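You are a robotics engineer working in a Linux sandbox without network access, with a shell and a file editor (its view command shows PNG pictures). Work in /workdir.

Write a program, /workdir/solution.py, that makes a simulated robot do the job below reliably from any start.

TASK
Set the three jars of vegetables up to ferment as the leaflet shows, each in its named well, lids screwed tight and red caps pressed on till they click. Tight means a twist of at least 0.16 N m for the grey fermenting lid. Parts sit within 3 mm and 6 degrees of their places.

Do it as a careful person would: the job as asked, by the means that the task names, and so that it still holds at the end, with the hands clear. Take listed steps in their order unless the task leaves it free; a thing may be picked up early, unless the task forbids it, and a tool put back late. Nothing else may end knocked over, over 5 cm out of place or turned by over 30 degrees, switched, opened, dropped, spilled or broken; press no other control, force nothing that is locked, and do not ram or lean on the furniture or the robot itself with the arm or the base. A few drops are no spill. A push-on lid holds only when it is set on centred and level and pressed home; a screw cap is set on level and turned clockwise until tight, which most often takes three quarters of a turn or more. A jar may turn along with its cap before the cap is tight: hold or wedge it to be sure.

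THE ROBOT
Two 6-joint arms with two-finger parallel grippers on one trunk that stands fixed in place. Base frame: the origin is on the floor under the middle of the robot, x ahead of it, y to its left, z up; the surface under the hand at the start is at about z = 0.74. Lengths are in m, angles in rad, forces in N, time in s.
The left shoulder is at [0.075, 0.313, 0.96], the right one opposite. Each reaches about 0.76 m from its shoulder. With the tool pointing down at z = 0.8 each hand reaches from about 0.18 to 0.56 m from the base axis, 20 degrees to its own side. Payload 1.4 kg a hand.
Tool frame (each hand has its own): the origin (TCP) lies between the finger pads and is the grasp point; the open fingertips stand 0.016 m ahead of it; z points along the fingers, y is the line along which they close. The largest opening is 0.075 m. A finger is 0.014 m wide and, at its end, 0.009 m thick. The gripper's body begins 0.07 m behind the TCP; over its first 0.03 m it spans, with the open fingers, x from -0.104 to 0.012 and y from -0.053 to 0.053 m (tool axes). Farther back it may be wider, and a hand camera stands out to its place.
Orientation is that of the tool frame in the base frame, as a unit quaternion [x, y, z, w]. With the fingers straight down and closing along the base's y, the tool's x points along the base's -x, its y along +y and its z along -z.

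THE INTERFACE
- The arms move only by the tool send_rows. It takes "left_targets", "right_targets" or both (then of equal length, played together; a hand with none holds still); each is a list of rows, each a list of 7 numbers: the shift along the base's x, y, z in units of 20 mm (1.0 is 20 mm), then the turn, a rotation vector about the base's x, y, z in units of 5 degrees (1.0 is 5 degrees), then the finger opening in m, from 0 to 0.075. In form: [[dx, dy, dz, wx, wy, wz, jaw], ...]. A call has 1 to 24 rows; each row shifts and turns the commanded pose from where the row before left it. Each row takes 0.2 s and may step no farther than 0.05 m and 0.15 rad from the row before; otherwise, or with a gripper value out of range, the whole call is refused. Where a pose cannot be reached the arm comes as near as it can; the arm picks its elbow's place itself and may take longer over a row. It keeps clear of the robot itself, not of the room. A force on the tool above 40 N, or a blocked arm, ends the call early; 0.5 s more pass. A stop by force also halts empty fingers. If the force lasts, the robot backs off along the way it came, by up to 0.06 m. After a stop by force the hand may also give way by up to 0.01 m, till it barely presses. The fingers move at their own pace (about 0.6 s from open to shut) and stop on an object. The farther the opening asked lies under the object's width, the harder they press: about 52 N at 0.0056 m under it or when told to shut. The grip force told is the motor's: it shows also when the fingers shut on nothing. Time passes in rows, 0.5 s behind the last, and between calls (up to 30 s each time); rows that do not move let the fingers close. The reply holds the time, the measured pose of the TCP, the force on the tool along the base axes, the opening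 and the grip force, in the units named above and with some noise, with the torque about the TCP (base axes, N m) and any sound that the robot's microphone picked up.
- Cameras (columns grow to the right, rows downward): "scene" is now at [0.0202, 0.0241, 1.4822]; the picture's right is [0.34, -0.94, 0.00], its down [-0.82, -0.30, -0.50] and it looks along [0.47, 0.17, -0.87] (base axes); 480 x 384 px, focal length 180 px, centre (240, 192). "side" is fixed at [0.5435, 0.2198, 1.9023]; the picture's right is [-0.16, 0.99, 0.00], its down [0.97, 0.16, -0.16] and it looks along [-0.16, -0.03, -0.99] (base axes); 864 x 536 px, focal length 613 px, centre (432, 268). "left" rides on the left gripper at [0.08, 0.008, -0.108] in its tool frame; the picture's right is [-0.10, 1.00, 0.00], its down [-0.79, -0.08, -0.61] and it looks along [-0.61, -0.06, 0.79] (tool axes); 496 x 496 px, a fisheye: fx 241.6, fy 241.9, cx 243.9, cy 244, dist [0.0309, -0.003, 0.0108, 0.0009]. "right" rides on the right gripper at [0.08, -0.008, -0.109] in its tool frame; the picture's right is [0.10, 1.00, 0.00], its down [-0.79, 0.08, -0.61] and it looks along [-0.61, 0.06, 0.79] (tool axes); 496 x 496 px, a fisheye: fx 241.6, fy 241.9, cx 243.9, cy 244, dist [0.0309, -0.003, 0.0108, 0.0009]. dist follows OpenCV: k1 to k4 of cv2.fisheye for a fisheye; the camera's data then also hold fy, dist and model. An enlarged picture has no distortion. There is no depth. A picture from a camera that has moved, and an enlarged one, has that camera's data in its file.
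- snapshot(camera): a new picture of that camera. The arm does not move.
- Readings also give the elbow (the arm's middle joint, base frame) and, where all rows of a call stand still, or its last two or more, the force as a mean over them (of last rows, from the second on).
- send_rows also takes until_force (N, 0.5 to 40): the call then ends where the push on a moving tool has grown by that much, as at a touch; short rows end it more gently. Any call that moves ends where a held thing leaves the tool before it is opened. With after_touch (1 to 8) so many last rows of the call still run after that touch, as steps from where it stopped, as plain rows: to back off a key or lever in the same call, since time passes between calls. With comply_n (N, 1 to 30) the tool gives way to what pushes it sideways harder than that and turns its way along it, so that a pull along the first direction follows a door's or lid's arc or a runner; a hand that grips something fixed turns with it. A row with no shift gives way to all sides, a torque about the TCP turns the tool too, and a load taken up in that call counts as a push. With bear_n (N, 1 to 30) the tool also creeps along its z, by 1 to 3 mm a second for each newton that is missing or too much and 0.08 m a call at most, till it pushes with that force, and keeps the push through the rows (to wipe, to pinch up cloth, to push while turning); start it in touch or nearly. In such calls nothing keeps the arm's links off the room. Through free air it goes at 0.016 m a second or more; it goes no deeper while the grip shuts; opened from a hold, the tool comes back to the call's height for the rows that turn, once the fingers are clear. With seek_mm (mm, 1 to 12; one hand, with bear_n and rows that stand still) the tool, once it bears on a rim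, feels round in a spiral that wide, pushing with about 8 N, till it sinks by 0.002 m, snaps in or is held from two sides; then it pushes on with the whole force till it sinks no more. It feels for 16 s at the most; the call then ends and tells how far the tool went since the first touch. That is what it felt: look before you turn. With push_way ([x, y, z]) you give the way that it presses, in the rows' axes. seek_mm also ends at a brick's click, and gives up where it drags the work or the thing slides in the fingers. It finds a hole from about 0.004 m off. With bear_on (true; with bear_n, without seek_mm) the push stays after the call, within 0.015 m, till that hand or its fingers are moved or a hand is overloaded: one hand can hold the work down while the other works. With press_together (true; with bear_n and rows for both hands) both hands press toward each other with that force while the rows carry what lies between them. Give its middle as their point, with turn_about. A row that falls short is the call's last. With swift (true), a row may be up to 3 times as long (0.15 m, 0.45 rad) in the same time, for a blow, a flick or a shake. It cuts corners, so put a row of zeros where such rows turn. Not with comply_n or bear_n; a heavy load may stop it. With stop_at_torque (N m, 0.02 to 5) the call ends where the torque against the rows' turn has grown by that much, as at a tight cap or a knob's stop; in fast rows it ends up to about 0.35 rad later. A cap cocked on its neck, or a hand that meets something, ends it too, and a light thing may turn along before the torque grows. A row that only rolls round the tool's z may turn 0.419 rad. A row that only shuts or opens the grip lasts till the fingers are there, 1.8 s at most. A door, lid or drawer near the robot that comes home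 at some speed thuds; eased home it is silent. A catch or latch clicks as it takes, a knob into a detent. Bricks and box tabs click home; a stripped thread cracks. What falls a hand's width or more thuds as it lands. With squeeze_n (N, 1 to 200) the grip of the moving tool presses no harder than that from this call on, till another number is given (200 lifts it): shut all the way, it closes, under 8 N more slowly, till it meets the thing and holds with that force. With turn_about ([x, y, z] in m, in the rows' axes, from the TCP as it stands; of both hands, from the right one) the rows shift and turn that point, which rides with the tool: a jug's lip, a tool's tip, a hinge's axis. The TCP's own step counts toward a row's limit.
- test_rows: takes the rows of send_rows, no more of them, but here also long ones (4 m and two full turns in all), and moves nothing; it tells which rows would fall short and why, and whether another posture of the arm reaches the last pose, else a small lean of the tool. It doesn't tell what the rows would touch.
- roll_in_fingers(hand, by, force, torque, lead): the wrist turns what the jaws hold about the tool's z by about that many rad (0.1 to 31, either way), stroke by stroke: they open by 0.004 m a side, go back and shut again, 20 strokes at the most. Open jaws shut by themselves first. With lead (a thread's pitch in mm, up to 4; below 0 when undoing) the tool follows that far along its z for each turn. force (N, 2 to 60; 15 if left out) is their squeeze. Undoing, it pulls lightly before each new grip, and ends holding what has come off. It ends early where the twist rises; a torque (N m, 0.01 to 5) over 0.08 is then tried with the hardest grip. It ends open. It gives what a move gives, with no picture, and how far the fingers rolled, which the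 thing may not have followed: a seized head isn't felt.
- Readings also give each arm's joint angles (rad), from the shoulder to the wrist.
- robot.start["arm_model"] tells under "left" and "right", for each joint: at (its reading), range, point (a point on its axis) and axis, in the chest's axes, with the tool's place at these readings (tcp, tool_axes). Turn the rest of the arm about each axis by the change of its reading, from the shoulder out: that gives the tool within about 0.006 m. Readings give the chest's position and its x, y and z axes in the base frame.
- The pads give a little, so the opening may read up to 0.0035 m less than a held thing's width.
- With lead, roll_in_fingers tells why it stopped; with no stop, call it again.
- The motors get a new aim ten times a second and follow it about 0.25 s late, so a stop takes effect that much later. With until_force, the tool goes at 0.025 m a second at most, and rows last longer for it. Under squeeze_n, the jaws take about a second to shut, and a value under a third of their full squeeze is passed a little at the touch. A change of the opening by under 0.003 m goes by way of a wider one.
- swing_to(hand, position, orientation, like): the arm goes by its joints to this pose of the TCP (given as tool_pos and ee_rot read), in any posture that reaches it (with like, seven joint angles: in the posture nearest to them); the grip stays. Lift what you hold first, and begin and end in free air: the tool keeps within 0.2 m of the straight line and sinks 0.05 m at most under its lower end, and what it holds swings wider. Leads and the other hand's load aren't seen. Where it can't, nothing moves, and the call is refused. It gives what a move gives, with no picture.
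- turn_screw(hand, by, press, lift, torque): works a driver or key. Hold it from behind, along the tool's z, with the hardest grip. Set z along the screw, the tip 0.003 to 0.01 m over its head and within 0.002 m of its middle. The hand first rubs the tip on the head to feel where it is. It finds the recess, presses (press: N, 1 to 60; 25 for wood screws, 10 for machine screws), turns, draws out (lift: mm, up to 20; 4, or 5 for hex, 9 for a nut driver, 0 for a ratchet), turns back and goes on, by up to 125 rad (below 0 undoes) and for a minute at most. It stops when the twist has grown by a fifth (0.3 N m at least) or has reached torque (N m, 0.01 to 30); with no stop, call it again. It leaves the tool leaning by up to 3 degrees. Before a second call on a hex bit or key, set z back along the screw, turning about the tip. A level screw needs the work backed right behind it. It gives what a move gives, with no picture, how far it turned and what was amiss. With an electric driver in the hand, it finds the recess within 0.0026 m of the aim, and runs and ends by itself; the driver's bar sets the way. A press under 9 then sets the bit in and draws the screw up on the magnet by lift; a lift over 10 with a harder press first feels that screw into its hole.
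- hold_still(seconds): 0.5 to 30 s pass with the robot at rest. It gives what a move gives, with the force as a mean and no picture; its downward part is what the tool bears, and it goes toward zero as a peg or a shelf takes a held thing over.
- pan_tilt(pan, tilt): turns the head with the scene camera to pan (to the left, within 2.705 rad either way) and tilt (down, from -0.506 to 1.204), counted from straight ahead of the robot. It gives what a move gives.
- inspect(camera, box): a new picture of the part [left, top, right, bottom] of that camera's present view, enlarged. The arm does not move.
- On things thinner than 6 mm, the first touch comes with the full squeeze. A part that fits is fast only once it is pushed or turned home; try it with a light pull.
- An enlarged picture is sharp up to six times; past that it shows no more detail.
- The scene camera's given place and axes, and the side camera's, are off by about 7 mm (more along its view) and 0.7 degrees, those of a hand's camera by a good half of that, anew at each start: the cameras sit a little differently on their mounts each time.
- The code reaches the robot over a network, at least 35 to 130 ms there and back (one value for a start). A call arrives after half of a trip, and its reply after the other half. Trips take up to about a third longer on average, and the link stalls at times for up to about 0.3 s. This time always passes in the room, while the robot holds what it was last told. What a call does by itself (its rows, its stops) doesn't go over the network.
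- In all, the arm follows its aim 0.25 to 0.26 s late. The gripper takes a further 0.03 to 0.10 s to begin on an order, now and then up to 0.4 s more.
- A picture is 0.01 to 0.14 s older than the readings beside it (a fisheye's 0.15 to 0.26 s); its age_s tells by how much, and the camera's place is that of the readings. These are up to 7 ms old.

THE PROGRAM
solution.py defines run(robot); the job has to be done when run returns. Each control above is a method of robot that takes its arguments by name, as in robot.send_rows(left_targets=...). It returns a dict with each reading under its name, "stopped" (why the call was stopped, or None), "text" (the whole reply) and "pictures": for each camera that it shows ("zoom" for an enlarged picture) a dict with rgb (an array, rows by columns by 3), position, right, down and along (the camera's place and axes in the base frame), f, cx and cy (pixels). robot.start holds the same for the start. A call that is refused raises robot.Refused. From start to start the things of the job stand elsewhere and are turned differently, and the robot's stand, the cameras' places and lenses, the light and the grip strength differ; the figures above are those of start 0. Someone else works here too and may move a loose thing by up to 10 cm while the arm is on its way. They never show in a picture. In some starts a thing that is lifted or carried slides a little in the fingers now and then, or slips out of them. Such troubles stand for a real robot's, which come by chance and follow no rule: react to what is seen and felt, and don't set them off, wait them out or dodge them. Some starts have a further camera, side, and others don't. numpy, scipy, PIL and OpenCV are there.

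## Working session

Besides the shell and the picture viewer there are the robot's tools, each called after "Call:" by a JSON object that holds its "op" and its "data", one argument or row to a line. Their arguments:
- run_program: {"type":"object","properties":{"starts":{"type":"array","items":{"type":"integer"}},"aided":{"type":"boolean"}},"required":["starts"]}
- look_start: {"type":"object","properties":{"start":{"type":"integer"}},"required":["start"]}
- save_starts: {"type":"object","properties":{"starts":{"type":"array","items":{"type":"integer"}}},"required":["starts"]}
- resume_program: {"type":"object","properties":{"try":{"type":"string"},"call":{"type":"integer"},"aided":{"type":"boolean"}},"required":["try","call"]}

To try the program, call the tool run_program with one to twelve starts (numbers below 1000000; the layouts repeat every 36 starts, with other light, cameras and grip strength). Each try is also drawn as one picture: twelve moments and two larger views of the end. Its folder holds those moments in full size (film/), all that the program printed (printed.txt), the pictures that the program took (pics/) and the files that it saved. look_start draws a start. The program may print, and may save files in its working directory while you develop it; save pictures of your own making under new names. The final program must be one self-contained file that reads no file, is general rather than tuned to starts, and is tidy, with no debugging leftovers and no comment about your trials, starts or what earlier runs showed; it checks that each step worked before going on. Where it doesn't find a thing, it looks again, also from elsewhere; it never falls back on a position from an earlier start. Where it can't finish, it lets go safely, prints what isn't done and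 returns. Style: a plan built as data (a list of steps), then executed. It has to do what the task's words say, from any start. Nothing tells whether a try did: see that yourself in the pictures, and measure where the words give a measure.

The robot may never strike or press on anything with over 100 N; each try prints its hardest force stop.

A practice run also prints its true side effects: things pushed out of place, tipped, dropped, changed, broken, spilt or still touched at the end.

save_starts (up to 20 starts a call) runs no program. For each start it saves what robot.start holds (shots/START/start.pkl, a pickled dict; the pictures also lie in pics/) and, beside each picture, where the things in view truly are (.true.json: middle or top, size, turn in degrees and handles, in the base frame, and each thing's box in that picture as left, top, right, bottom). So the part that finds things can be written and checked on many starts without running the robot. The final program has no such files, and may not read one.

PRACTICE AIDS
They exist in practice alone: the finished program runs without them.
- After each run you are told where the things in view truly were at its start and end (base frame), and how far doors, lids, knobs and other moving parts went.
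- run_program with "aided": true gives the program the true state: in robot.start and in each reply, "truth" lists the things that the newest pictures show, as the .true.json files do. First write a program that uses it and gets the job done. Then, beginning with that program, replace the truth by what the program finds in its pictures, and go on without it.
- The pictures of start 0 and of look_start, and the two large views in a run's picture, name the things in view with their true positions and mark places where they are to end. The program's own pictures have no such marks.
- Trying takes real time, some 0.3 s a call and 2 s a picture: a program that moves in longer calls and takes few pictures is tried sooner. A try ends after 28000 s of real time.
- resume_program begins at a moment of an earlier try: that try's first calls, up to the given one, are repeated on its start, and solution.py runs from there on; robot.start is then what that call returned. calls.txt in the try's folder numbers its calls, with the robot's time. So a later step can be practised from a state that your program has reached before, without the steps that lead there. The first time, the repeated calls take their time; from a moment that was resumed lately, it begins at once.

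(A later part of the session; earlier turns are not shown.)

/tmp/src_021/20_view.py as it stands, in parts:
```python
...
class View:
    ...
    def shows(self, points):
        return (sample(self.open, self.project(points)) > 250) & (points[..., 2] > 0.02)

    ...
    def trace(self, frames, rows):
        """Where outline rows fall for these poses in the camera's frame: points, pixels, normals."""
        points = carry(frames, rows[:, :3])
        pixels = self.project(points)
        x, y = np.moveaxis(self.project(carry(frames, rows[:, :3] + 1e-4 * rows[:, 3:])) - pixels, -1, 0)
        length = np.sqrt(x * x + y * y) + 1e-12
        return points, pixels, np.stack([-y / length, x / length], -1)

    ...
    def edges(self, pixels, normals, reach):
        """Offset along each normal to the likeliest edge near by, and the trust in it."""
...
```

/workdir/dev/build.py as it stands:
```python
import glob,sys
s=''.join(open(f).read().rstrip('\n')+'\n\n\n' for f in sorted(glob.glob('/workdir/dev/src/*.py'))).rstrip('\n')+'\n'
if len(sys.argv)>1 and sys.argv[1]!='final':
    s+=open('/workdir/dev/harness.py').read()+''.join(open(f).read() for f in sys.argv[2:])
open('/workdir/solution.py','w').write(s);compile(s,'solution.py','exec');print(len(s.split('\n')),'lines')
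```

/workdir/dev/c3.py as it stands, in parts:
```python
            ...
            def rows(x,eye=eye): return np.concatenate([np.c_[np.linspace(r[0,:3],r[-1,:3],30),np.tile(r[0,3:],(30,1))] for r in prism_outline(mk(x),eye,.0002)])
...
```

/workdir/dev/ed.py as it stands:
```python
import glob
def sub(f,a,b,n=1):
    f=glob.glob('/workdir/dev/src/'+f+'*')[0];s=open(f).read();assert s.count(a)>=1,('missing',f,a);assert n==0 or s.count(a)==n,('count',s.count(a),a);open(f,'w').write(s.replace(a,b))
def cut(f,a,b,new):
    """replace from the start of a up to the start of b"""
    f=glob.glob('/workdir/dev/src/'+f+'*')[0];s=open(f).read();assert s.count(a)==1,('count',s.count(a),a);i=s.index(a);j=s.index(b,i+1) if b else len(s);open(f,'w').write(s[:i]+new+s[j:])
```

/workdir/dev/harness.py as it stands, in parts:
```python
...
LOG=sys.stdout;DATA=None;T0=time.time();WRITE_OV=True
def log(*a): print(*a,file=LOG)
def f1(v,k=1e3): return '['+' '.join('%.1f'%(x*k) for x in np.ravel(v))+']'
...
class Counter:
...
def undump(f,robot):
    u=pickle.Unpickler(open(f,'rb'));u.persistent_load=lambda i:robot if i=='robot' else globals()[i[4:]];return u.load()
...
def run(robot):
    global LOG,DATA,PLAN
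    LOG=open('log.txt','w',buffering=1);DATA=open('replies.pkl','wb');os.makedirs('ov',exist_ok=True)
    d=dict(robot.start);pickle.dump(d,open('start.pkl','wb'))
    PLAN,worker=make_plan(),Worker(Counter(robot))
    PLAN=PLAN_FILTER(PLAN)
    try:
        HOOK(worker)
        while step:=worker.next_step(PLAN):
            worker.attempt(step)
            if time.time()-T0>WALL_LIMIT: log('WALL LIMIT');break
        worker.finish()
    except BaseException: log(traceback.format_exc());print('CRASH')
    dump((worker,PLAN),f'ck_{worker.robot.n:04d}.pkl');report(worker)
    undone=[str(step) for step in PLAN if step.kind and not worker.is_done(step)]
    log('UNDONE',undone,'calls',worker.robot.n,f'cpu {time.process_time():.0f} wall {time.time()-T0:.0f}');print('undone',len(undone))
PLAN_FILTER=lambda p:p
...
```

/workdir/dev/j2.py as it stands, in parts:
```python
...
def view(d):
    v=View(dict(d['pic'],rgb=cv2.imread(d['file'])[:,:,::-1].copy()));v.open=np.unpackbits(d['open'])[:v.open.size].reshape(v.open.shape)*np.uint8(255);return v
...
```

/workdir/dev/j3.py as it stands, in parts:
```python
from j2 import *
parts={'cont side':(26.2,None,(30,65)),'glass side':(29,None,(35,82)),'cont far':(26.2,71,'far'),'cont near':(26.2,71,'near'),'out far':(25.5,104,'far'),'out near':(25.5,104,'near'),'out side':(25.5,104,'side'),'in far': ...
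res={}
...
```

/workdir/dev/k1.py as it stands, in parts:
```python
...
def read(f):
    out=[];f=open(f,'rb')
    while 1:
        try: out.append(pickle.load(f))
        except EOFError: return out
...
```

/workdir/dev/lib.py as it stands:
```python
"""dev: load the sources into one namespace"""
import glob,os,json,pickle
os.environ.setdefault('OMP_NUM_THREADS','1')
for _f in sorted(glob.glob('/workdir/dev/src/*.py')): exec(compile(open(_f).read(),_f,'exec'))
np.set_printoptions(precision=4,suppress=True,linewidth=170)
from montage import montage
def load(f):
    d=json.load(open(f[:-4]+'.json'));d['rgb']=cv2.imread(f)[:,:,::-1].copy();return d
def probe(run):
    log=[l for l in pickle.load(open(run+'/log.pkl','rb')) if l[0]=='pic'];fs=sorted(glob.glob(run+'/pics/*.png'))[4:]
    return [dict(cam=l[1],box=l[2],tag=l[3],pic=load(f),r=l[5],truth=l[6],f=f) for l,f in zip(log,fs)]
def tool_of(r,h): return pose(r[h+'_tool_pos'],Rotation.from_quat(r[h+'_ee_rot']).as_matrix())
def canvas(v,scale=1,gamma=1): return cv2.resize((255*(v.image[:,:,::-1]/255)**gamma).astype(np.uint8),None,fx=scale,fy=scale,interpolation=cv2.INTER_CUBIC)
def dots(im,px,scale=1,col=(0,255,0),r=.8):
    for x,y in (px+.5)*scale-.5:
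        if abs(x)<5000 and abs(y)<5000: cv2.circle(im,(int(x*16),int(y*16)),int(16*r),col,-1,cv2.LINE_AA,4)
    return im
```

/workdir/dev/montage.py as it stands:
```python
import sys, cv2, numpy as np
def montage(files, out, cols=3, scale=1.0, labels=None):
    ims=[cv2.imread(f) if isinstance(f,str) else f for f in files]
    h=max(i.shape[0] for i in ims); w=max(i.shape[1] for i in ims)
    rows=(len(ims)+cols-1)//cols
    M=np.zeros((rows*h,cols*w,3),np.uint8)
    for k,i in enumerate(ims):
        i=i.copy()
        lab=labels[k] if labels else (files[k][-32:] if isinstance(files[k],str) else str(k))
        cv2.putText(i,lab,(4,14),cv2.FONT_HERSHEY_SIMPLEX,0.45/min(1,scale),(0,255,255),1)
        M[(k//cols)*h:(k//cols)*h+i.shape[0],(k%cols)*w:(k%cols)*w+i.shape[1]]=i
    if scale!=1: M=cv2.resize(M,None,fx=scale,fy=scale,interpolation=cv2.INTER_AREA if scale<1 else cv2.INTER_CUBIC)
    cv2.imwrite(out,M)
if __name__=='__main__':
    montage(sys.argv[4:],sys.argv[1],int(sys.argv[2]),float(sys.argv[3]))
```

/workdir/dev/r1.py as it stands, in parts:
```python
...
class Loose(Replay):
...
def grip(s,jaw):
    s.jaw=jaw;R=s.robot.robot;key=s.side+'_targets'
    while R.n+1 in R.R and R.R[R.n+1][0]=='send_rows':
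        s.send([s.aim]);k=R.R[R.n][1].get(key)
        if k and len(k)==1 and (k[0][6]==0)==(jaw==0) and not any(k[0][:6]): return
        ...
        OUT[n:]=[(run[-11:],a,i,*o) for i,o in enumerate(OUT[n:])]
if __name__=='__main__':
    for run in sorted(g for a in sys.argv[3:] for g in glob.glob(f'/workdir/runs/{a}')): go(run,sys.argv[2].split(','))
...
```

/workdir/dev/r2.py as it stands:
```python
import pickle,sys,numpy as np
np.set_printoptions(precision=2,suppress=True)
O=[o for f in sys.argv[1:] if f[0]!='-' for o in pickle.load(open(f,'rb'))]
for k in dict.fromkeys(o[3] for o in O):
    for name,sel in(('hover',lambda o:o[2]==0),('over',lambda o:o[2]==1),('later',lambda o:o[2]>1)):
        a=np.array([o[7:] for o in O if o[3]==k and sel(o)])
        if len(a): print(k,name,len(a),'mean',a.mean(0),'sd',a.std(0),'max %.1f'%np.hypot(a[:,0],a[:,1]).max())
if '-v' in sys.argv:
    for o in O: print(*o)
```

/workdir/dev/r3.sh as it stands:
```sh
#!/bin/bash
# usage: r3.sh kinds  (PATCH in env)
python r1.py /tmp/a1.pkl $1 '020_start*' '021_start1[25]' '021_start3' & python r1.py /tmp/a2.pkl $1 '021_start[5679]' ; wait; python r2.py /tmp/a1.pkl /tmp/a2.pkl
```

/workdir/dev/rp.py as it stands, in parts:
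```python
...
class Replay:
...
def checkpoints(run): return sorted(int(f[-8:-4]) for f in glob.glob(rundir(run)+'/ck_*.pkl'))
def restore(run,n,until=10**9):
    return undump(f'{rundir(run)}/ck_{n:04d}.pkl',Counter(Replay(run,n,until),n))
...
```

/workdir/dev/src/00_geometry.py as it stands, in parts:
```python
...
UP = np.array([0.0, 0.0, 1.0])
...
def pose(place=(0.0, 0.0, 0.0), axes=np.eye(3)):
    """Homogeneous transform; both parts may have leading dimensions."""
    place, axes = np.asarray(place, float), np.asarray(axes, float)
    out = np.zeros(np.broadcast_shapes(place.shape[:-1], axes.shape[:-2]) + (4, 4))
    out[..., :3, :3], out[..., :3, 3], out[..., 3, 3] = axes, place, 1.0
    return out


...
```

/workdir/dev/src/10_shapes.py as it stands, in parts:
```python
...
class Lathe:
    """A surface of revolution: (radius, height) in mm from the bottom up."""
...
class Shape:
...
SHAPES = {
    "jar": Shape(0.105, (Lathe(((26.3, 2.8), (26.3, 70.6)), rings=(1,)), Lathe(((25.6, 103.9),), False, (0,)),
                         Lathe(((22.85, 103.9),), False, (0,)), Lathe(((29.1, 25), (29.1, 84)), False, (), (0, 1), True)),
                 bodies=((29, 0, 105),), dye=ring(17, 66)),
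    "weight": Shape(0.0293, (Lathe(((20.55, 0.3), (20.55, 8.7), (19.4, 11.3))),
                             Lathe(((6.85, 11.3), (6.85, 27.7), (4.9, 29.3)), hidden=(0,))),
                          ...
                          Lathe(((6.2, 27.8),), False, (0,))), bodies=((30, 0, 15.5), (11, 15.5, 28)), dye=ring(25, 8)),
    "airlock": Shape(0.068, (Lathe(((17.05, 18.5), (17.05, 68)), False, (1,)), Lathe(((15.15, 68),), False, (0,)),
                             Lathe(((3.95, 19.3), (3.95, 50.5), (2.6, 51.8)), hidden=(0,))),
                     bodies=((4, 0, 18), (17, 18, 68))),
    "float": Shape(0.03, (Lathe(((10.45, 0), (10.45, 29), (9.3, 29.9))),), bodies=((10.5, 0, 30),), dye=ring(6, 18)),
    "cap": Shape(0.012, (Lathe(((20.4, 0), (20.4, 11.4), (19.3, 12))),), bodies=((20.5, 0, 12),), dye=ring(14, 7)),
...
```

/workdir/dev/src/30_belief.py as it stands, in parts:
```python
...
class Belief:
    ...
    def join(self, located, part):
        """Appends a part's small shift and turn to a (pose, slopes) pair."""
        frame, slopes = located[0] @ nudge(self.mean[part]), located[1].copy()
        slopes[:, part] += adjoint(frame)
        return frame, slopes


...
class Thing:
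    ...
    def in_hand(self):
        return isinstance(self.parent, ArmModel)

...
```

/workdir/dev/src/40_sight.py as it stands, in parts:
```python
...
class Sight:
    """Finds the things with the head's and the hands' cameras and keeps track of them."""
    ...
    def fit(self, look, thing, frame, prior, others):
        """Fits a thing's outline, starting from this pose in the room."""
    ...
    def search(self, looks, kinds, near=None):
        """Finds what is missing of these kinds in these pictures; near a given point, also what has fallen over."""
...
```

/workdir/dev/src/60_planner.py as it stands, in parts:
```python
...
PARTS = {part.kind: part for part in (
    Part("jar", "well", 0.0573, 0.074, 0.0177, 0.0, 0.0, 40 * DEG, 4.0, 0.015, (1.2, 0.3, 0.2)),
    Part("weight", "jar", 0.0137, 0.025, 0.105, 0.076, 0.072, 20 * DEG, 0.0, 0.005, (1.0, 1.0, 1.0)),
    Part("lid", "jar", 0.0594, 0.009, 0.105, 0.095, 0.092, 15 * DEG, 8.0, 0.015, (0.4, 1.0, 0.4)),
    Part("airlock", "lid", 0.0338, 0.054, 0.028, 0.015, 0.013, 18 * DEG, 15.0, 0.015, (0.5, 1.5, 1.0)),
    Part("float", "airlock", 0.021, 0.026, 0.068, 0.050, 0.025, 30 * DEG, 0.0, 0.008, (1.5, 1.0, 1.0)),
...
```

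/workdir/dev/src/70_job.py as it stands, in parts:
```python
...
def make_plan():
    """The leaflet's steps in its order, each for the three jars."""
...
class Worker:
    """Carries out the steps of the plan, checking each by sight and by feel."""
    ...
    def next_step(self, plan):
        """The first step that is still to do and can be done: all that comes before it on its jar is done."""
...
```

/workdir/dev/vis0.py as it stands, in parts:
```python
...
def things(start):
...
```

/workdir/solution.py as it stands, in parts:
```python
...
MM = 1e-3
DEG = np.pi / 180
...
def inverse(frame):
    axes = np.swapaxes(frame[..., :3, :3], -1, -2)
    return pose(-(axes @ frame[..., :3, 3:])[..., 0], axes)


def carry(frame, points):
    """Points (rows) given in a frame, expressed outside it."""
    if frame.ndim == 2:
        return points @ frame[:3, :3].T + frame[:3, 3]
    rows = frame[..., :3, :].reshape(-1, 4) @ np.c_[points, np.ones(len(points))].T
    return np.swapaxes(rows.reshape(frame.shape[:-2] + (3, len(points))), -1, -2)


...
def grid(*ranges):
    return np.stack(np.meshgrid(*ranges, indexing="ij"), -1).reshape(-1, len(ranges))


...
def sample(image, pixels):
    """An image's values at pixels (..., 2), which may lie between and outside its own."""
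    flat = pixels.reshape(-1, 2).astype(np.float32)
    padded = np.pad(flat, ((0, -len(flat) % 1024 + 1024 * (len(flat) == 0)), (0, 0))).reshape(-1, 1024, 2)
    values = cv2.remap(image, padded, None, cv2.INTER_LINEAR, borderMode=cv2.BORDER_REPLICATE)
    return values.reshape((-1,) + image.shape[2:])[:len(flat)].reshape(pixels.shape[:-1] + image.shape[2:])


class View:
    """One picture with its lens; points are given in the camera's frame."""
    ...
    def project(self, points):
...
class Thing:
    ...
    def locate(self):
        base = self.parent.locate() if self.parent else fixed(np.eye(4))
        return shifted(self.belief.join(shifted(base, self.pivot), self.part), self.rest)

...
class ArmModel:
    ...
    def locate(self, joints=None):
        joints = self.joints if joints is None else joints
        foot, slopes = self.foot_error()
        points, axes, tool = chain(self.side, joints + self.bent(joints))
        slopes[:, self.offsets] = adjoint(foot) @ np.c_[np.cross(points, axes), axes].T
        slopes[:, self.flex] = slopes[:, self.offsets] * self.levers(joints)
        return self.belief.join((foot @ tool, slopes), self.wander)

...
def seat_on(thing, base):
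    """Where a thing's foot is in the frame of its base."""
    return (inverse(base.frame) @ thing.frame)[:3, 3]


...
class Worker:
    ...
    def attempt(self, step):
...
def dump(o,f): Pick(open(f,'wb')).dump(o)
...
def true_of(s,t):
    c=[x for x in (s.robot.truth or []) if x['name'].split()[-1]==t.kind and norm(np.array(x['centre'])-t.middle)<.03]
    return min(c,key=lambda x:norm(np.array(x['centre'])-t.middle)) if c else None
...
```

```bash
cd /workdir/dev; kill -- -$(cat /tmp/bash_jobs.1000/179d02256d23/pid); sed -i "s/    while R.n+1 in R.R and R.R\[R.n+1\]\[0\]=='send_rows':/    while R.n<R.until and R.n+1 in R.R and R.R[R.n+1][0]=='send_rows':/" r1.py; python r2.py /tmp/a1.pkl
```

```text
weight hover 15 mean [ 0.78  0.06 -1.02] sd [0.51 0.43 0.55] max 1.6
weight over 15 mean [ 0.82 -0.28 -1.14] sd [0.63 0.37 0.56] max 1.7
weight later 17 mean [ 1.06 -0.07 -1.3 ] sd [0.67 0.39 0.49] max 2.8
lid hover 8 mean [ 0.73  0.09 -1.7 ] sd [0.57 0.2  0.39] max 1.5
lid over 8 mean [ 0.64  0.12 -1.46] sd [0.64 0.57 0.23] max 1.5
lid later 3 mean [ 0.2   0.4  -1.67] sd [0.08 0.16 0.33] max 0.7
airlock hover 5 mean [ 1.24  0.12 -0.98] sd [1.14 0.5  0.41] max 3.5
airlock over 5 mean [ 1.08  0.3  -0.86] sd [1.52 0.54 0.55] max 3.8
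airlock later 5 mean [ 1.14 -0.1  -0.84] sd [1.5  0.19 0.52] max 4.1
float hover 11 mean [0.56 0.17 0.01] sd [0.51 0.37 0.31] max 1.4
float over 11 mean [ 0.    0.03 -0.42] sd [0.96 0.24 1.08] max 2.5
float later 13 mean [ 0.04  0.01 -0.08] sd [0.54 0.35 0.6 ] max 1.1
cap hover 5 mean [ 0.02  0.06 -0.34] sd [0.41 0.48 0.33] max 0.8
cap over 5 mean [-0.22 -0.16 -0.26] sd [0.28 0.93 0.47] max 1.4
cap later 5 mean [-0.32 -0.64 -0.16] sd [0.36 0.42 0.32] max 1.6
```

```bash
cd /workdir/dev; python r2.py /tmp/a1.pkl -v | grep " airlock " | tail -16; python build.py dev
```

```text
/020_start0 351 0 airlock left 15 56 0.9 0.6 -1.1
/020_start0 351 1 airlock left 14 31 0.8 0.6 -0.4
/020_start0 351 2 airlock left 14 13 0.5 0.1 -0.4
/020_start2 415 0 airlock right 20 53 0.6 0.2 -1.2
/020_start2 415 1 airlock right 19 31 -0.6 -0.4 -0.6
/020_start2 415 2 airlock right 20 13 0.2 -0.2 -0.3
021_start12 386 0 airlock left 15 54 0.5 -0.4 -1.0
021_start12 386 1 airlock left 15 30 0.0 0.4 -0.9
021_start12 386 2 airlock left 15 13 0.1 0.1 -1.3
021_start12 443 0 airlock left 29 55 3.5 -0.5 -1.4
021_start12 443 1 airlock left 29 31 3.8 -0.2 -1.9
021_start12 443 2 airlock left 29 11 4.1 -0.4 -1.6
/021_start3 343 0 airlock left 20 55 0.7 0.7 -0.2
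/021_start3 343 1 airlock left 19 31 1.4 1.1 -0.5
/021_start3 343 2 airlock left 19 12 0.8 -0.1 -0.6
2286 lines
```

```bash
cd /workdir/dev; awk '/STEP airlock for the carrot  try 0 call 443/,/STEP float/' /workdir/runs/021_start12/log.txt | cut -c1-190 | grep -v "^  drv.*n[12] " | head -30; ls /workdir/runs/021_start12/ov | awk '$1>"0450" && $1<"0470"' | tr '\n' ' '
```

```text
STEP airlock for the carrot  try 0 call 443 cpu 147 wall 1625
PICK airlock left at[566.0 -16.4 773.9] cost 0.90 tilt 30 short 0 spot None
  drv 444 l n23 at[560.1 -15.6 843.7] miss[0.0 -0.5 0.5] F[-0.2 0.3 0.0] Tz -0.03 w 53.6  
  look 445 flo:0.97 air:0.60 
  look 446 air:0.76[0.1 -0.3 0.3]  air-true[-3.0 -5.5 -0.0] lean 0.1/0
  drv 447 l n6 at[560.0 -15.8 806.6] miss[-0.8 -0.7 1.1] F[0.7 0.7 1.9] Tz -0.03 w 53.6  
  look 448 air:0.71[-0.2 -0.3 -0.4]  air-true[-3.0 -5.5 -0.1] lean 0.1/0
  grip 452 (0.0,) -> 32.1 f 53.8 moved[0.1 -0.3 0.2]
  drv 453 l n5 at[559.9 -13.8 825.8] miss[0.7 -0.2 -0.4] F[-0.5 0.3 -1.9] Tz -0.04 w 32.1  
  drv 454 l n21 at[417.9 86.8 956.7] miss[-1.3 -0.9 -0.5] F[0.4 0.7 0.5] Tz 0.01 w 32.1  
  look 455 sta:0.84 lid:0.76 lid:0.92 flo:0.98 cap:0.78 cap:1.00 flo:0.99 wel:0.79 air:0.80 air:0.61 
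  look 456 lid:0.96[-0.7 0.4 -0.4] air:0.81[1.3 -0.8 1.1]  lid-true[-3.6 -6.0 0.6] lean 0.2/0 air*-true[-4.6 -6.0 0.4] lean 0.0/0
  drv 457 l n6 at[417.5 89.8 934.3] miss[-0.2 0.6 0.6] F[0.0 -0.5 1.3] Tz 0.02 w 32.1  
  look 458 lid:0.91[0.5 1.2 0.1] air:0.79[0.3 -0.1 0.0]  lid-true[-3.6 -6.0 0.6] lean 0.2/0 air*-true[-4.1 -5.8 0.1] lean 0.1/0
  drv 459 l n3 at[419.3 89.6 922.5] miss[0.2 0.9 -0.6] F[-2.8 0.4 -0.1] Tz -0.01 w 32.1 p0  foot 863.1 true 430 91 897 79 2
  drv 460 l n7 at[418.0 89.6 916.7] miss[0.3 0.1 -0.2] F[2.6 -1.5 0.8] Tz 0.02 w 32.1 p0  foot 857.5 true 430 91 890 79 0
  drv 461 l n3 at[416.7 89.5 913.9] miss[-1.3 -0.1 -2.9] F[0.7 0.0 6.1] Tz -0.03 w 32.1 p8  foot 854.7 true 429 91 889 79 0
  drv 462 l n3 at[415.4 91.0 912.5] miss[-2.5 1.4 -4.6] F[-0.2 0.7 8.9] Tz 0.01 w 32.1 p15  foot 853.1 true 429 91 889 79 1
  look 464 lid:0.80[-0.1 -0.1 -0.2] air:0.87[0.0 -0.1 0.0]  lid-true[-3.6 -6.0 0.6] lean 0.2/0 air*-true[-3.9 -6.1 0.5] lean 0.7/1
  grip 465 (0.048799999999999996,) -> 49.1 f 0.0 moved[0.2 0.9 -0.6]
  drv 466 l n9 at[420.4 91.3 964.0] miss[1.7 0.9 0.1] F[0.4 -0.3 -0.9] Tz -0.03 w 49.1  
  look 467 lid:0.82[-0.6 0.4 0.9] air:0.86[-0.1 0.2 0.2]  lid-true[-3.6 -5.9 0.7] lean 0.2/0 air-true[-4.6 -5.7 0.9] lean 0.0/0
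STEP float for the kraut  try 0 call 467 cpu 157 wall 1698
0455.jpg 0456.jpg 0458.jpg 0464.jpg 0467.jpg 0469.jpg 
```

```bash
cd /workdir/dev; cat > t2.py <<'EOF'
from r1 import *
import r1
rp.LOG=sys.stdout
R=Loose('021_start12');R.n,R.until=443,467;W,plan=undump('/workdir/runs/021_start12/ck_0443.pkl',Counter(R,443));st=W.next_step(plan)
for t in W.sight.things: t.shape=SHAPES[t.kind]
os.makedirs('ov',exist_ok=True);rp.WRITE_OV=True
try: W.fit(st)
except (End,Trouble) as e: print(e)
EOF
rm -rf ov; python t2.py | cut -c1-200; ls ov
```

```text
PICK airlock left at[566.0 -16.4 773.9] cost 0.90 tilt 30 short 0 spot None
  look 445 flo:0.97 air:0.59 
  look 446 air:0.77[0.9 -0.6 -0.5]  air-true[-2.8 -5.6 -0.1] lean 0.1/0
  look 448 air:0.73[0.3 -0.5 -0.6]  air-true[-2.7 -5.6 -0.2] lean 0.1/0
  look 455 sta:0.84 lid:0.76 lid:0.91 flo:0.99 cap:0.78 cap:1.00 flo:0.99 wel:0.78 air:0.80 air:0.66 
  look 456 lid:0.96[-0.8 0.5 -0.3] air:0.72[4.6 -2.6 -0.3]  lid-true[-3.6 -6.1 0.6] lean 0.2/0 air*-true[-0.8 -8.3 -0.8] lean 0.8/0
  look 458 lid:0.92[0.4 1.2 0.2] air:0.75[0.0 -0.2 -0.1]  lid-true[-3.6 -6.0 0.7] lean 0.2/0 air*-true[-0.4 -8.1 -1.2] lean 0.7/0
  look 467 lid:0.79[-0.1 -0.1 -0.2] air:0.74[-0.1 -0.2 -0.0]  lid-true[-3.6 -6.0 0.7] lean 0.2/0 air*-true[-0.2 -8.5 -0.9] lean 0.1/1
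  look 470 lid:0.82[-0.7 0.5 1.0] air:0.89[0.6 -0.2 -0.4]  lid-true[-3.6 -6.0 0.7] lean 0.2/0 air-true[-4.3 -6.0 0.6] lean 0.2/0
0445.jpg
0446.jpg
0448.jpg
0455.jpg
0456.jpg
0458.jpg
0467.jpg
0470.jpg
```

```bash
cd /workdir/dev; python montage.py /tmp/m.png 2 1.4 ov/0456.jpg /workdir/runs/021_start12/ov/0456.jpg; cat >> t2.py <<'EOF'
EOF
cat > t3.py <<'EOF'
from r1 import *
_f=Sight.fit
def fit(s,look,thing,frame,prior,others):
    r=_f(s,look,thing,frame,prior,others)
    if thing.in_hand(): print(s.robot.n,'sd',f1(np.sqrt(np.diag(prior))),'share %.2f'%r.share,f1(r.twist))
    return r
Sight.fit=fit
R=Loose('021_start12');R.n,R.until=443,459;W,plan=undump('/workdir/runs/021_start12/ck_0443.pkl',Counter(R,443));st=W.next_step(plan)
for t in W.sight.things: t.shape=SHAPES[t.kind]
try: W.fit(st)
except (End,Trouble) as e: print(e)
EOF
python t3.py
```

```text
455 sd [1.1 0.8 1.0 10.7 10.6 11.1] share 0.66 [0.3 -0.1 1.6 2.7 5.8 -0.1]
455 sd [8.7 2.9 5.1 43.8 133.7 14.1] share 0.58 [6.2 -2.7 1.8 -28.7 -65.5 0.2]
456 sd [0.8 0.5 0.4 8.6 8.6 11.1] share 0.55 [1.1 -0.4 -0.1 -5.4 -6.6 0.1]
456 sd [8.7 2.8 5.0 43.4 133.6 14.1] share 0.72 [5.0 -1.6 -0.3 -6.1 -18.9 0.0]
458 sd [0.7 0.4 0.3 7.5 9.0 14.1] share 0.75 [0.0 -0.2 -0.1 -1.2 1.5 -0.1]
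end
```

View /tmp/m.png

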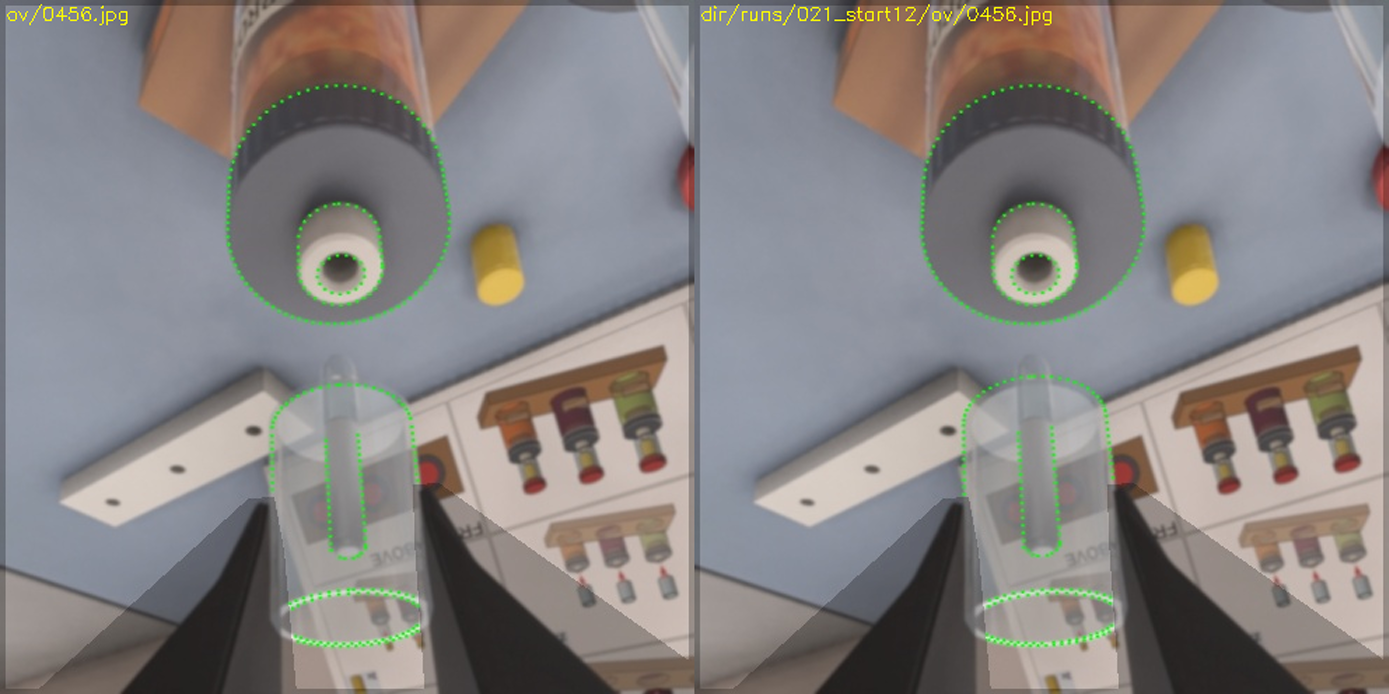

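```bash
cd /workdir/dev; cat > a1.py <<'EOF'
# collect close pictures of held airlocks with the poses the real runs had
import sys,os,glob,subprocess,pickle
if len(sys.argv)>1:
    os.environ['CODE']=sys.argv[1]+'/solution.py'
    import rp
    from rp import *
    run=sys.argv[1];D=[];_p=Sight.observe
    def obs(s,look,things):
        r=_p(s,look,things);h=things[-1]
        if len(things)==2 and h.in_hand() and h.kind=='airlock' and seat_on(h,things[0])[2]>.028:
            x,y=true_of(s,things[0]),true_of(s,h)
            if x and y:
                e=(h.middle-y['centre'])-(things[0].middle-x['centre'])
                D.append(dict(pic=s.robot.last['pictures']['zoom'],open=look.view.open,T=inverse(look.locate()[0])@h.frame,e=inverse(h.frame)[:3,:3]@e,lid=inverse(look.locate()[0])@things[0].frame,run=run,n=s.robot.n))
        return r
    Sight.observe=obs;rp.LOG=open(os.devnull,'w');cks=checkpoints(run)
    for a,b in zip(cks,cks[1:]):
        W,plan=restore(run,a,b);st=W.next_step(plan)
        if st and st.kind=='airlock' and not W.trouble:
            try: W.attempt(st)
            except End: pass
    pickle.dump(D,open('/tmp/air_'+run.split('/')[-1]+'.pkl','wb'));print(run,len(D))
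else:
    subprocess.run('ls -d /workdir/runs/02[01]_start* | xargs -P2 -n1 python a1.py',shell=True)
EOF
python a1.py 2>&1 | tr '\n' ' '; cat > a2.py <<'EOF'
from lib import *
D=[d for f in sorted(glob.glob('/tmp/air_*.pkl')) for d in pickle.load(open(f,'rb'))]
if __name__=='__main__':
    ims=[]
    for d in D[::max(len(D)//8,1)][:8]:
        v=View(d['pic']);T=d['T'];eye=inverse(T)[:3,3];f=np.arctan2(eye[1],eye[0])
        # rectify onto the plane through the axis, facing the eye
        ys,zs=np.arange(-22,22,.125),np.arange(40,-8,-.125);g=grid(zs,ys);P=np.c_[-np.sin(f)*g[:,1],np.cos(f)*g[:,1],g[:,0]]*MM
        im=sample(np.asarray(d['pic']['rgb'],np.float32),v.project(carry(T,P))).reshape(len(zs),len(ys),3)[:,:,::-1];im=((im-np.percentile(im,2))/(np.percentile(im,99)-np.percentile(im,2))*255).clip(0,255).astype(np.uint8).copy()
        for z in range(0,40,5): cv2.line(im,(0,(40-z)*8),(12,(40-z)*8),(0,255,0))
        for y in range(-20,21,5): cv2.line(im,((y+22)*8,372),((y+22)*8,384),(0,255,0))
        cv2.putText(im,'el %.0f'%(np.arctan2(eye[2]-.01,norm(eye[:2]))/DEG),(20,20),0,.6,(0,255,255));ims.append(im)
    cv2.imwrite('/tmp/m.png',np.vstack([np.hstack(ims[:4]),np.hstack(ims[4:])]));print(len(D))
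EOF
python a2.py
```

```text
/workdir/runs/020_start2 4 /workdir/runs/020_start0 4 /workdir/runs/021_start1 0 /workdir/runs/021_start12 4 airlock for the beet: a airlock is not where it was /workdir/runs/021_start15 2 /workdir/runs/021_start4 0 /workdir/runs/021_start3 5 /workdir/runs/021_start6 4 /workdir/runs/021_start5 4 /workdir/runs/021_start8 0 /workdir/runs/021_start7 4 airlock for the beet: the airlock is not on the lid /workdir/runs/021_start9 2 33
```

View /tmp/m.png

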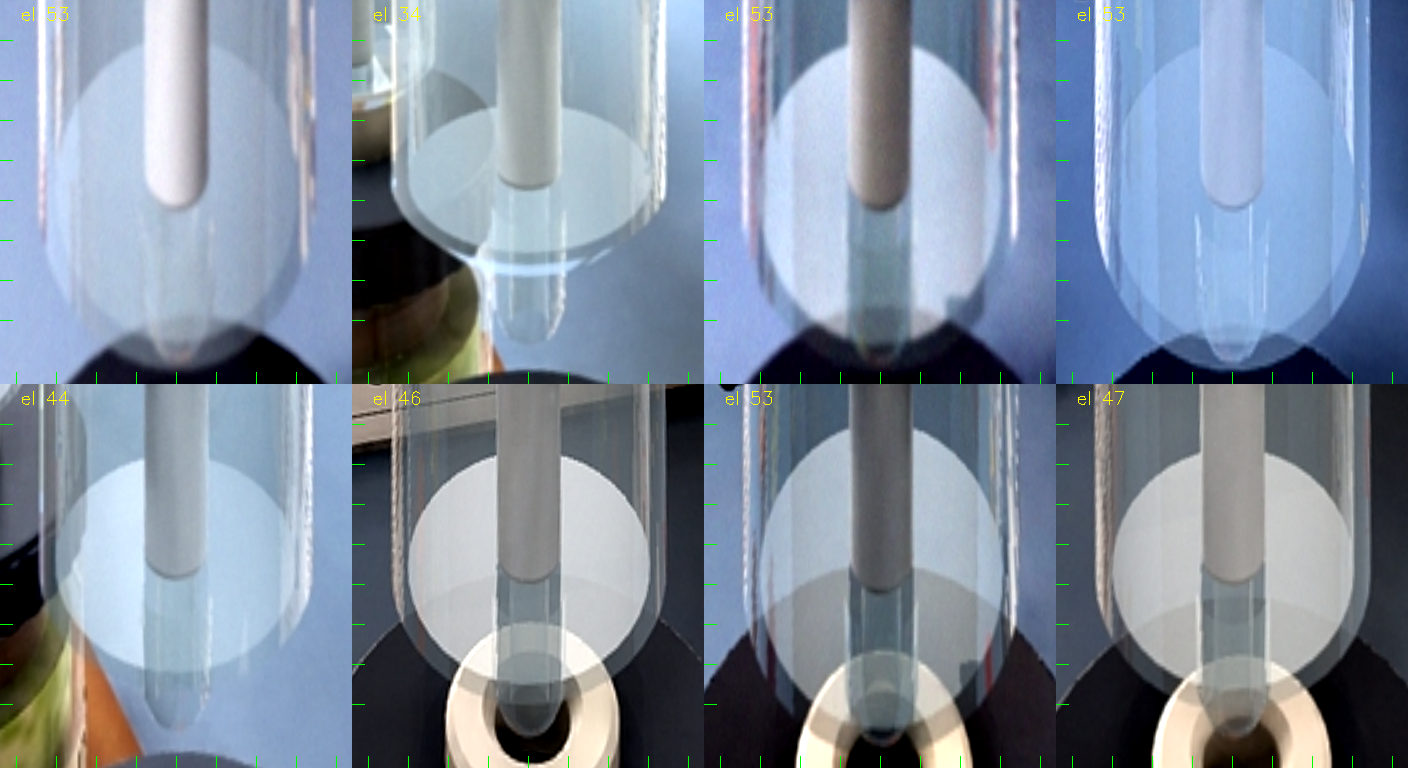

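```bash
cd /workdir/dev; cat > a3.py <<'EOF'
from a2 import *
parts={'floor near':(15,20,'near'),'floor far':(15,20,'far'),'floor side':(15,20,'side'),'bottom near':(17,18.5,'near'),'out side':(17,None,(25,45)),'tube side':(4,None,(25,48)),'tube base':(4,20,'near'),'stem side':(4,None,(6,14)),'rim out near':(17,68,'near'),'rim in near':(15.1,68,'near'),'rim out far':(17,68,'far'),'rim in far':(15.1,68,'far'),'stem tip':(2.3,0,'near')}
res={}
for d in D:
    v=View(d['pic']);v.open=d['open'];T=d['T']@pose(-d['e']*[1,1,0]*.5);eye=inverse(T)[:3,3];f=np.arctan2(eye[1],eye[0]);away=np.hypot(*eye[:2])
    if norm(d['e'])>.003: continue
    for k,(r,z,w) in parts.items():
        if z is None: zz=np.repeat(np.linspace(*w,20),2)*MM;a=f+np.arccos(r*MM/away)*np.tile([1,-1],20);tan=UP+0*a[:,None]
        else: a=f+np.radians({'near':np.r_[-50:-17:2,18:51:2] if r>5 else np.r_[-40:41:4],'far':180+np.r_[-50:-17:2,18:51:2],'side':np.r_[70:110:3,-110:-70:3]}[w]);zz=z*MM+0*a;tan=np.c_[-np.sin(a),np.cos(a),0*a]
        out=np.c_[np.cos(a),np.sin(a),0*a];rows=np.c_[r*MM*out+zz[:,None]*UP,tan]
        pts,px,nr=v.trace(T,rows);ok=v.shows(pts)
        if ok.sum()<12: continue
        off,tr=v.edges(px,nr,2.5);per=((v.project(carry(T,rows[:,:3]+MM*out))-px)*nr).sum(1);pz=((v.project(carry(T,rows[:,:3]+MM*UP))-px)*nr).sum(1)
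        m=(off/per)[ok];res.setdefault(k,[]).append((np.median(m),np.median(abs(m-np.median(m))),tr[ok].mean(),np.median((pz/per)[ok])))
for k in res: a=np.array(res[k]);print(k,len(a),'dr %.2f sd %.2f  mad %.2f trust %.2f  dr/dz %.2f'%(np.median(a[:,0]),a[:,0].std(),a[:,1].mean(),a[:,2].mean(),a[:,3].mean()))
print(np.mean([d['e'] for d in D],0)*1e3)
EOF
python a3.py
```

```text
floor near 31 dr 0.70 sd 0.34  mad 0.18 trust 0.87  dr/dz -0.71
floor far 31 dr -1.13 sd 0.33  mad 0.16 trust 0.91  dr/dz 0.98
floor side 31 dr -0.04 sd 0.10  mad 0.27 trust 0.92  dr/dz 0.13
bottom near 31 dr -0.28 sd 0.22  mad 0.17 trust 0.74  dr/dz -0.69
out side 31 dr -0.11 sd 0.17  mad 0.15 trust 0.97  dr/dz -0.00
tube side 31 dr -0.12 sd 0.10  mad 0.17 trust 0.94  dr/dz 0.00
tube base 31 dr 0.41 sd 0.26  mad 0.13 trust 0.88  dr/dz -0.92
stem side 31 dr -0.01 sd 0.18  mad 0.19 trust 0.88  dr/dz -0.00
rim out near 31 dr 0.00 sd 0.23  mad 0.11 trust 0.95  dr/dz -1.25
rim in near 31 dr -0.14 sd 0.24  mad 0.13 trust 0.95  dr/dz -1.25
rim out far 31 dr -0.08 sd 0.25  mad 0.11 trust 0.95  dr/dz 1.75
rim in far 31 dr -0.25 sd 0.30  mad 0.13 trust 0.94  dr/dz 1.71
stem tip 31 dr 0.06 sd 0.78  mad 0.14 trust 0.84  dr/dz -0.79
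[ 0.1611 -0.0781  0.0045]
```

```bash
cd /workdir/dev; python - <<'EOF'
from ed import *
cut('10','    "airlock": Shape(0.068','    "float": Shape(','''    "airlock": Shape(0.068, (Lathe(((17, 18.5), (17, 68)), False, (1,)), Lathe(((15.1, 68),), False, (0,)),
                             Lathe(((15.1, 18.9),), False, (0,)), Lathe(((3.95, 19.4), (3.95, 50.5), (2.6, 51.8))),
                             Lathe(((2.3, 0), (4, 5), (4, 15)), False, (), (1, 2), True)),
                     bodies=((4, 0, 18), (17, 18, 68))),
''')
EOF
time timeout 570 ./r3.sh airlock,float,cap
```

```text
airlock hover 11 mean [ 0.25  0.16 -0.25] sd [0.36 0.44 0.5 ] max 0.9
airlock over 11 mean [ 0.21  0.35 -0.35] sd [0.65 0.41 0.36] max 1.6
airlock later 11 mean [ 0.27  0.05 -0.34] sd [0.46 0.29 0.36] max 1.2
float hover 20 mean [ 0.57  0.25 -0.06] sd [0.53 0.42 0.38] max 1.4
float over 20 mean [ 0.38 -0.04 -0.42] sd [0.82 0.35 0.86] max 2.3
float later 22 mean [ 0.36 -0.01 -0.22] sd [0.52 0.32 0.5 ] max 1.3
cap hover 8 mean [ 0.07 -0.11 -0.15] sd [0.38 0.47 0.43] max 1.0
cap over 8 mean [-0.23 -0.19  0.04] sd [0.4  0.51 0.51] max 1.1
cap later 8 mean [-0.28 -0.19 -0.01] sd [0.32 0.64 0.35] max 1.5
real	4m29.675s
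user	7m57.124s
sys	0m11.039s
```

```bash
cd /workdir/dev; python - <<'EOF'
from ed import *
sub('10','Lathe(((10.45, 0), (10.45, 29), (9.3, 29.9)))','Lathe(((10.4, 0), (10.4, 29), (9.3, 29.9)))')
EOF
cat > s9.py <<'EOF'
import rp
from rp import *
import sys,io,re
for run in sys.argv[1:]:
    cks=checkpoints(run);R=Replay(run,0,cks[1]);W=Worker(Counter(R));rp.LOG=io.StringIO();plan=make_plan()
    try: W.attempt(plan[0])
    except End as e: print('   end',e)
    S=W.sight;T=[t for n in R.R if n<=R.n for t in R.R[n][2].get('truth') or []];o=[]
    for t in S.things:
        if t.kind in PARTS:
            if not t.known: o.append('MISSING '+t.kind);continue
            c=[norm(np.array(x['centre'])-t.middle) for x in T if x['name'].endswith(t.kind)]
            if c and min(c)>.03: o.append(f'{t.kind}?{f1(t.middle)}')
    sh=[m[1] for l in rp.LOG.getvalue().split('\n') for m in [re.search(r'FOUND (?:airlock|jar).*share (\S+)',l)] if m]
    print(run[-11:],' '.join(sh),o)
EOF
ls -d /workdir/runs/02[01]_start* | xargs -P2 -n3 python s9.py
```

```text
021_start12 0.76 0.86 0.80 0.85 0.81 0.80 ['cap?[352.7 -233.2 746.0]', 'cap?[454.4 -331.8 746.0]', 'lid?[681.5 -198.4 753.9]']
021_start15 0.70 0.86 0.77 0.80 0.77 0.75 ['cap?[330.0 -84.2 746.0]', 'cap?[507.2 -130.0 746.0]', 'lid?[481.5 12.6 753.9]']
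/021_start3 0.74 0.89 0.70 0.80 0.77 0.73 ['cap?[361.2 -259.5 746.0]', 'cap?[284.0 -141.5 746.0]', 'lid?[430.0 34.8 753.9]']
/020_start0 0.72 0.85 0.79 0.83 0.78 0.77 ['cap?[465.0 -227.6 746.0]', 'cap?[435.8 45.3 746.0]', 'lid?[502.8 129.5 753.9]']
/020_start2 0.74 0.82 0.62 0.84 0.79 0.73 ['cap?[401.0 -165.1 746.0]', 'cap?[372.0 -104.5 746.0]', 'lid?[452.6 102.5 753.9]']
/021_start1 0.82 0.80 0.83 0.82 0.81 0.79 ['cap?[269.6 151.7 746.0]', 'cap?[401.0 -38.7 746.0]', 'lid?[493.4 121.6 753.9]']
/021_start4 0.78 0.82 0.88 0.84 0.80 0.77 ['cap?[457.4 -69.9 746.0]', 'cap?[309.1 -142.0 746.0]', 'lid?[495.2 251.9 753.9]']
   end end
/021_start5 0.68 0.85 0.85 0.87 0.77 ['cap?[305.8 -290.9 746.0]', 'cap?[611.2 -95.2 746.0]', 'lid?[470.7 68.9 753.9]', 'MISSING airlock']
/021_start6 0.87 0.90 0.83 0.93 0.88 0.87 ['cap?[382.4 -102.3 746.0]', 'cap?[666.4 -198.9 746.0]', 'lid?[513.7 -85.4 753.9]']
/021_start7 0.75 0.87 0.78 0.83 0.84 0.79 ['cap?[351.4 -220.8 746.0]', 'cap?[706.2 -314.5 745.9]', 'lid?[536.3 123.6 753.9]']
look round: the left arm did not get where it should
/021_start8 0.73 0.90 0.84 0.81 ['MISSING jar', 'MISSING jar', 'cap?[244.8 -177.1 746.0]', 'cap?[410.1 99.3 746.0]', 'MISSING weight', 'lid?[570.2 -98.5 753.8]']
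/021_start9 0.75 0.85 0.85 0.85 0.82 0.77 ['cap?[399.2 -20.4 746.0]', 'cap?[564.1 -170.2 745.9]', 'lid?[633.0 -30.7 753.9]']
```

```bash
cd /workdir/dev; python - <<'EOF'
s=open('harness.py').read()
s=s.replace("    PLAN,worker=make_plan(),Worker(Counter(robot))\n","    import builtins;globals()['print']=lambda *a,**k:log('PRINT',*a)\n    PLAN,worker=make_plan(),Worker(Counter(robot))\n")
s=s.replace("print('CRASH')","builtins.print('CRASH')").replace("print('undone',len(undone))","builtins.print('undone',len(undone))")
open('harness.py','w').write(s)
EOF
python build.py dev
```

```text
2288 lines
```

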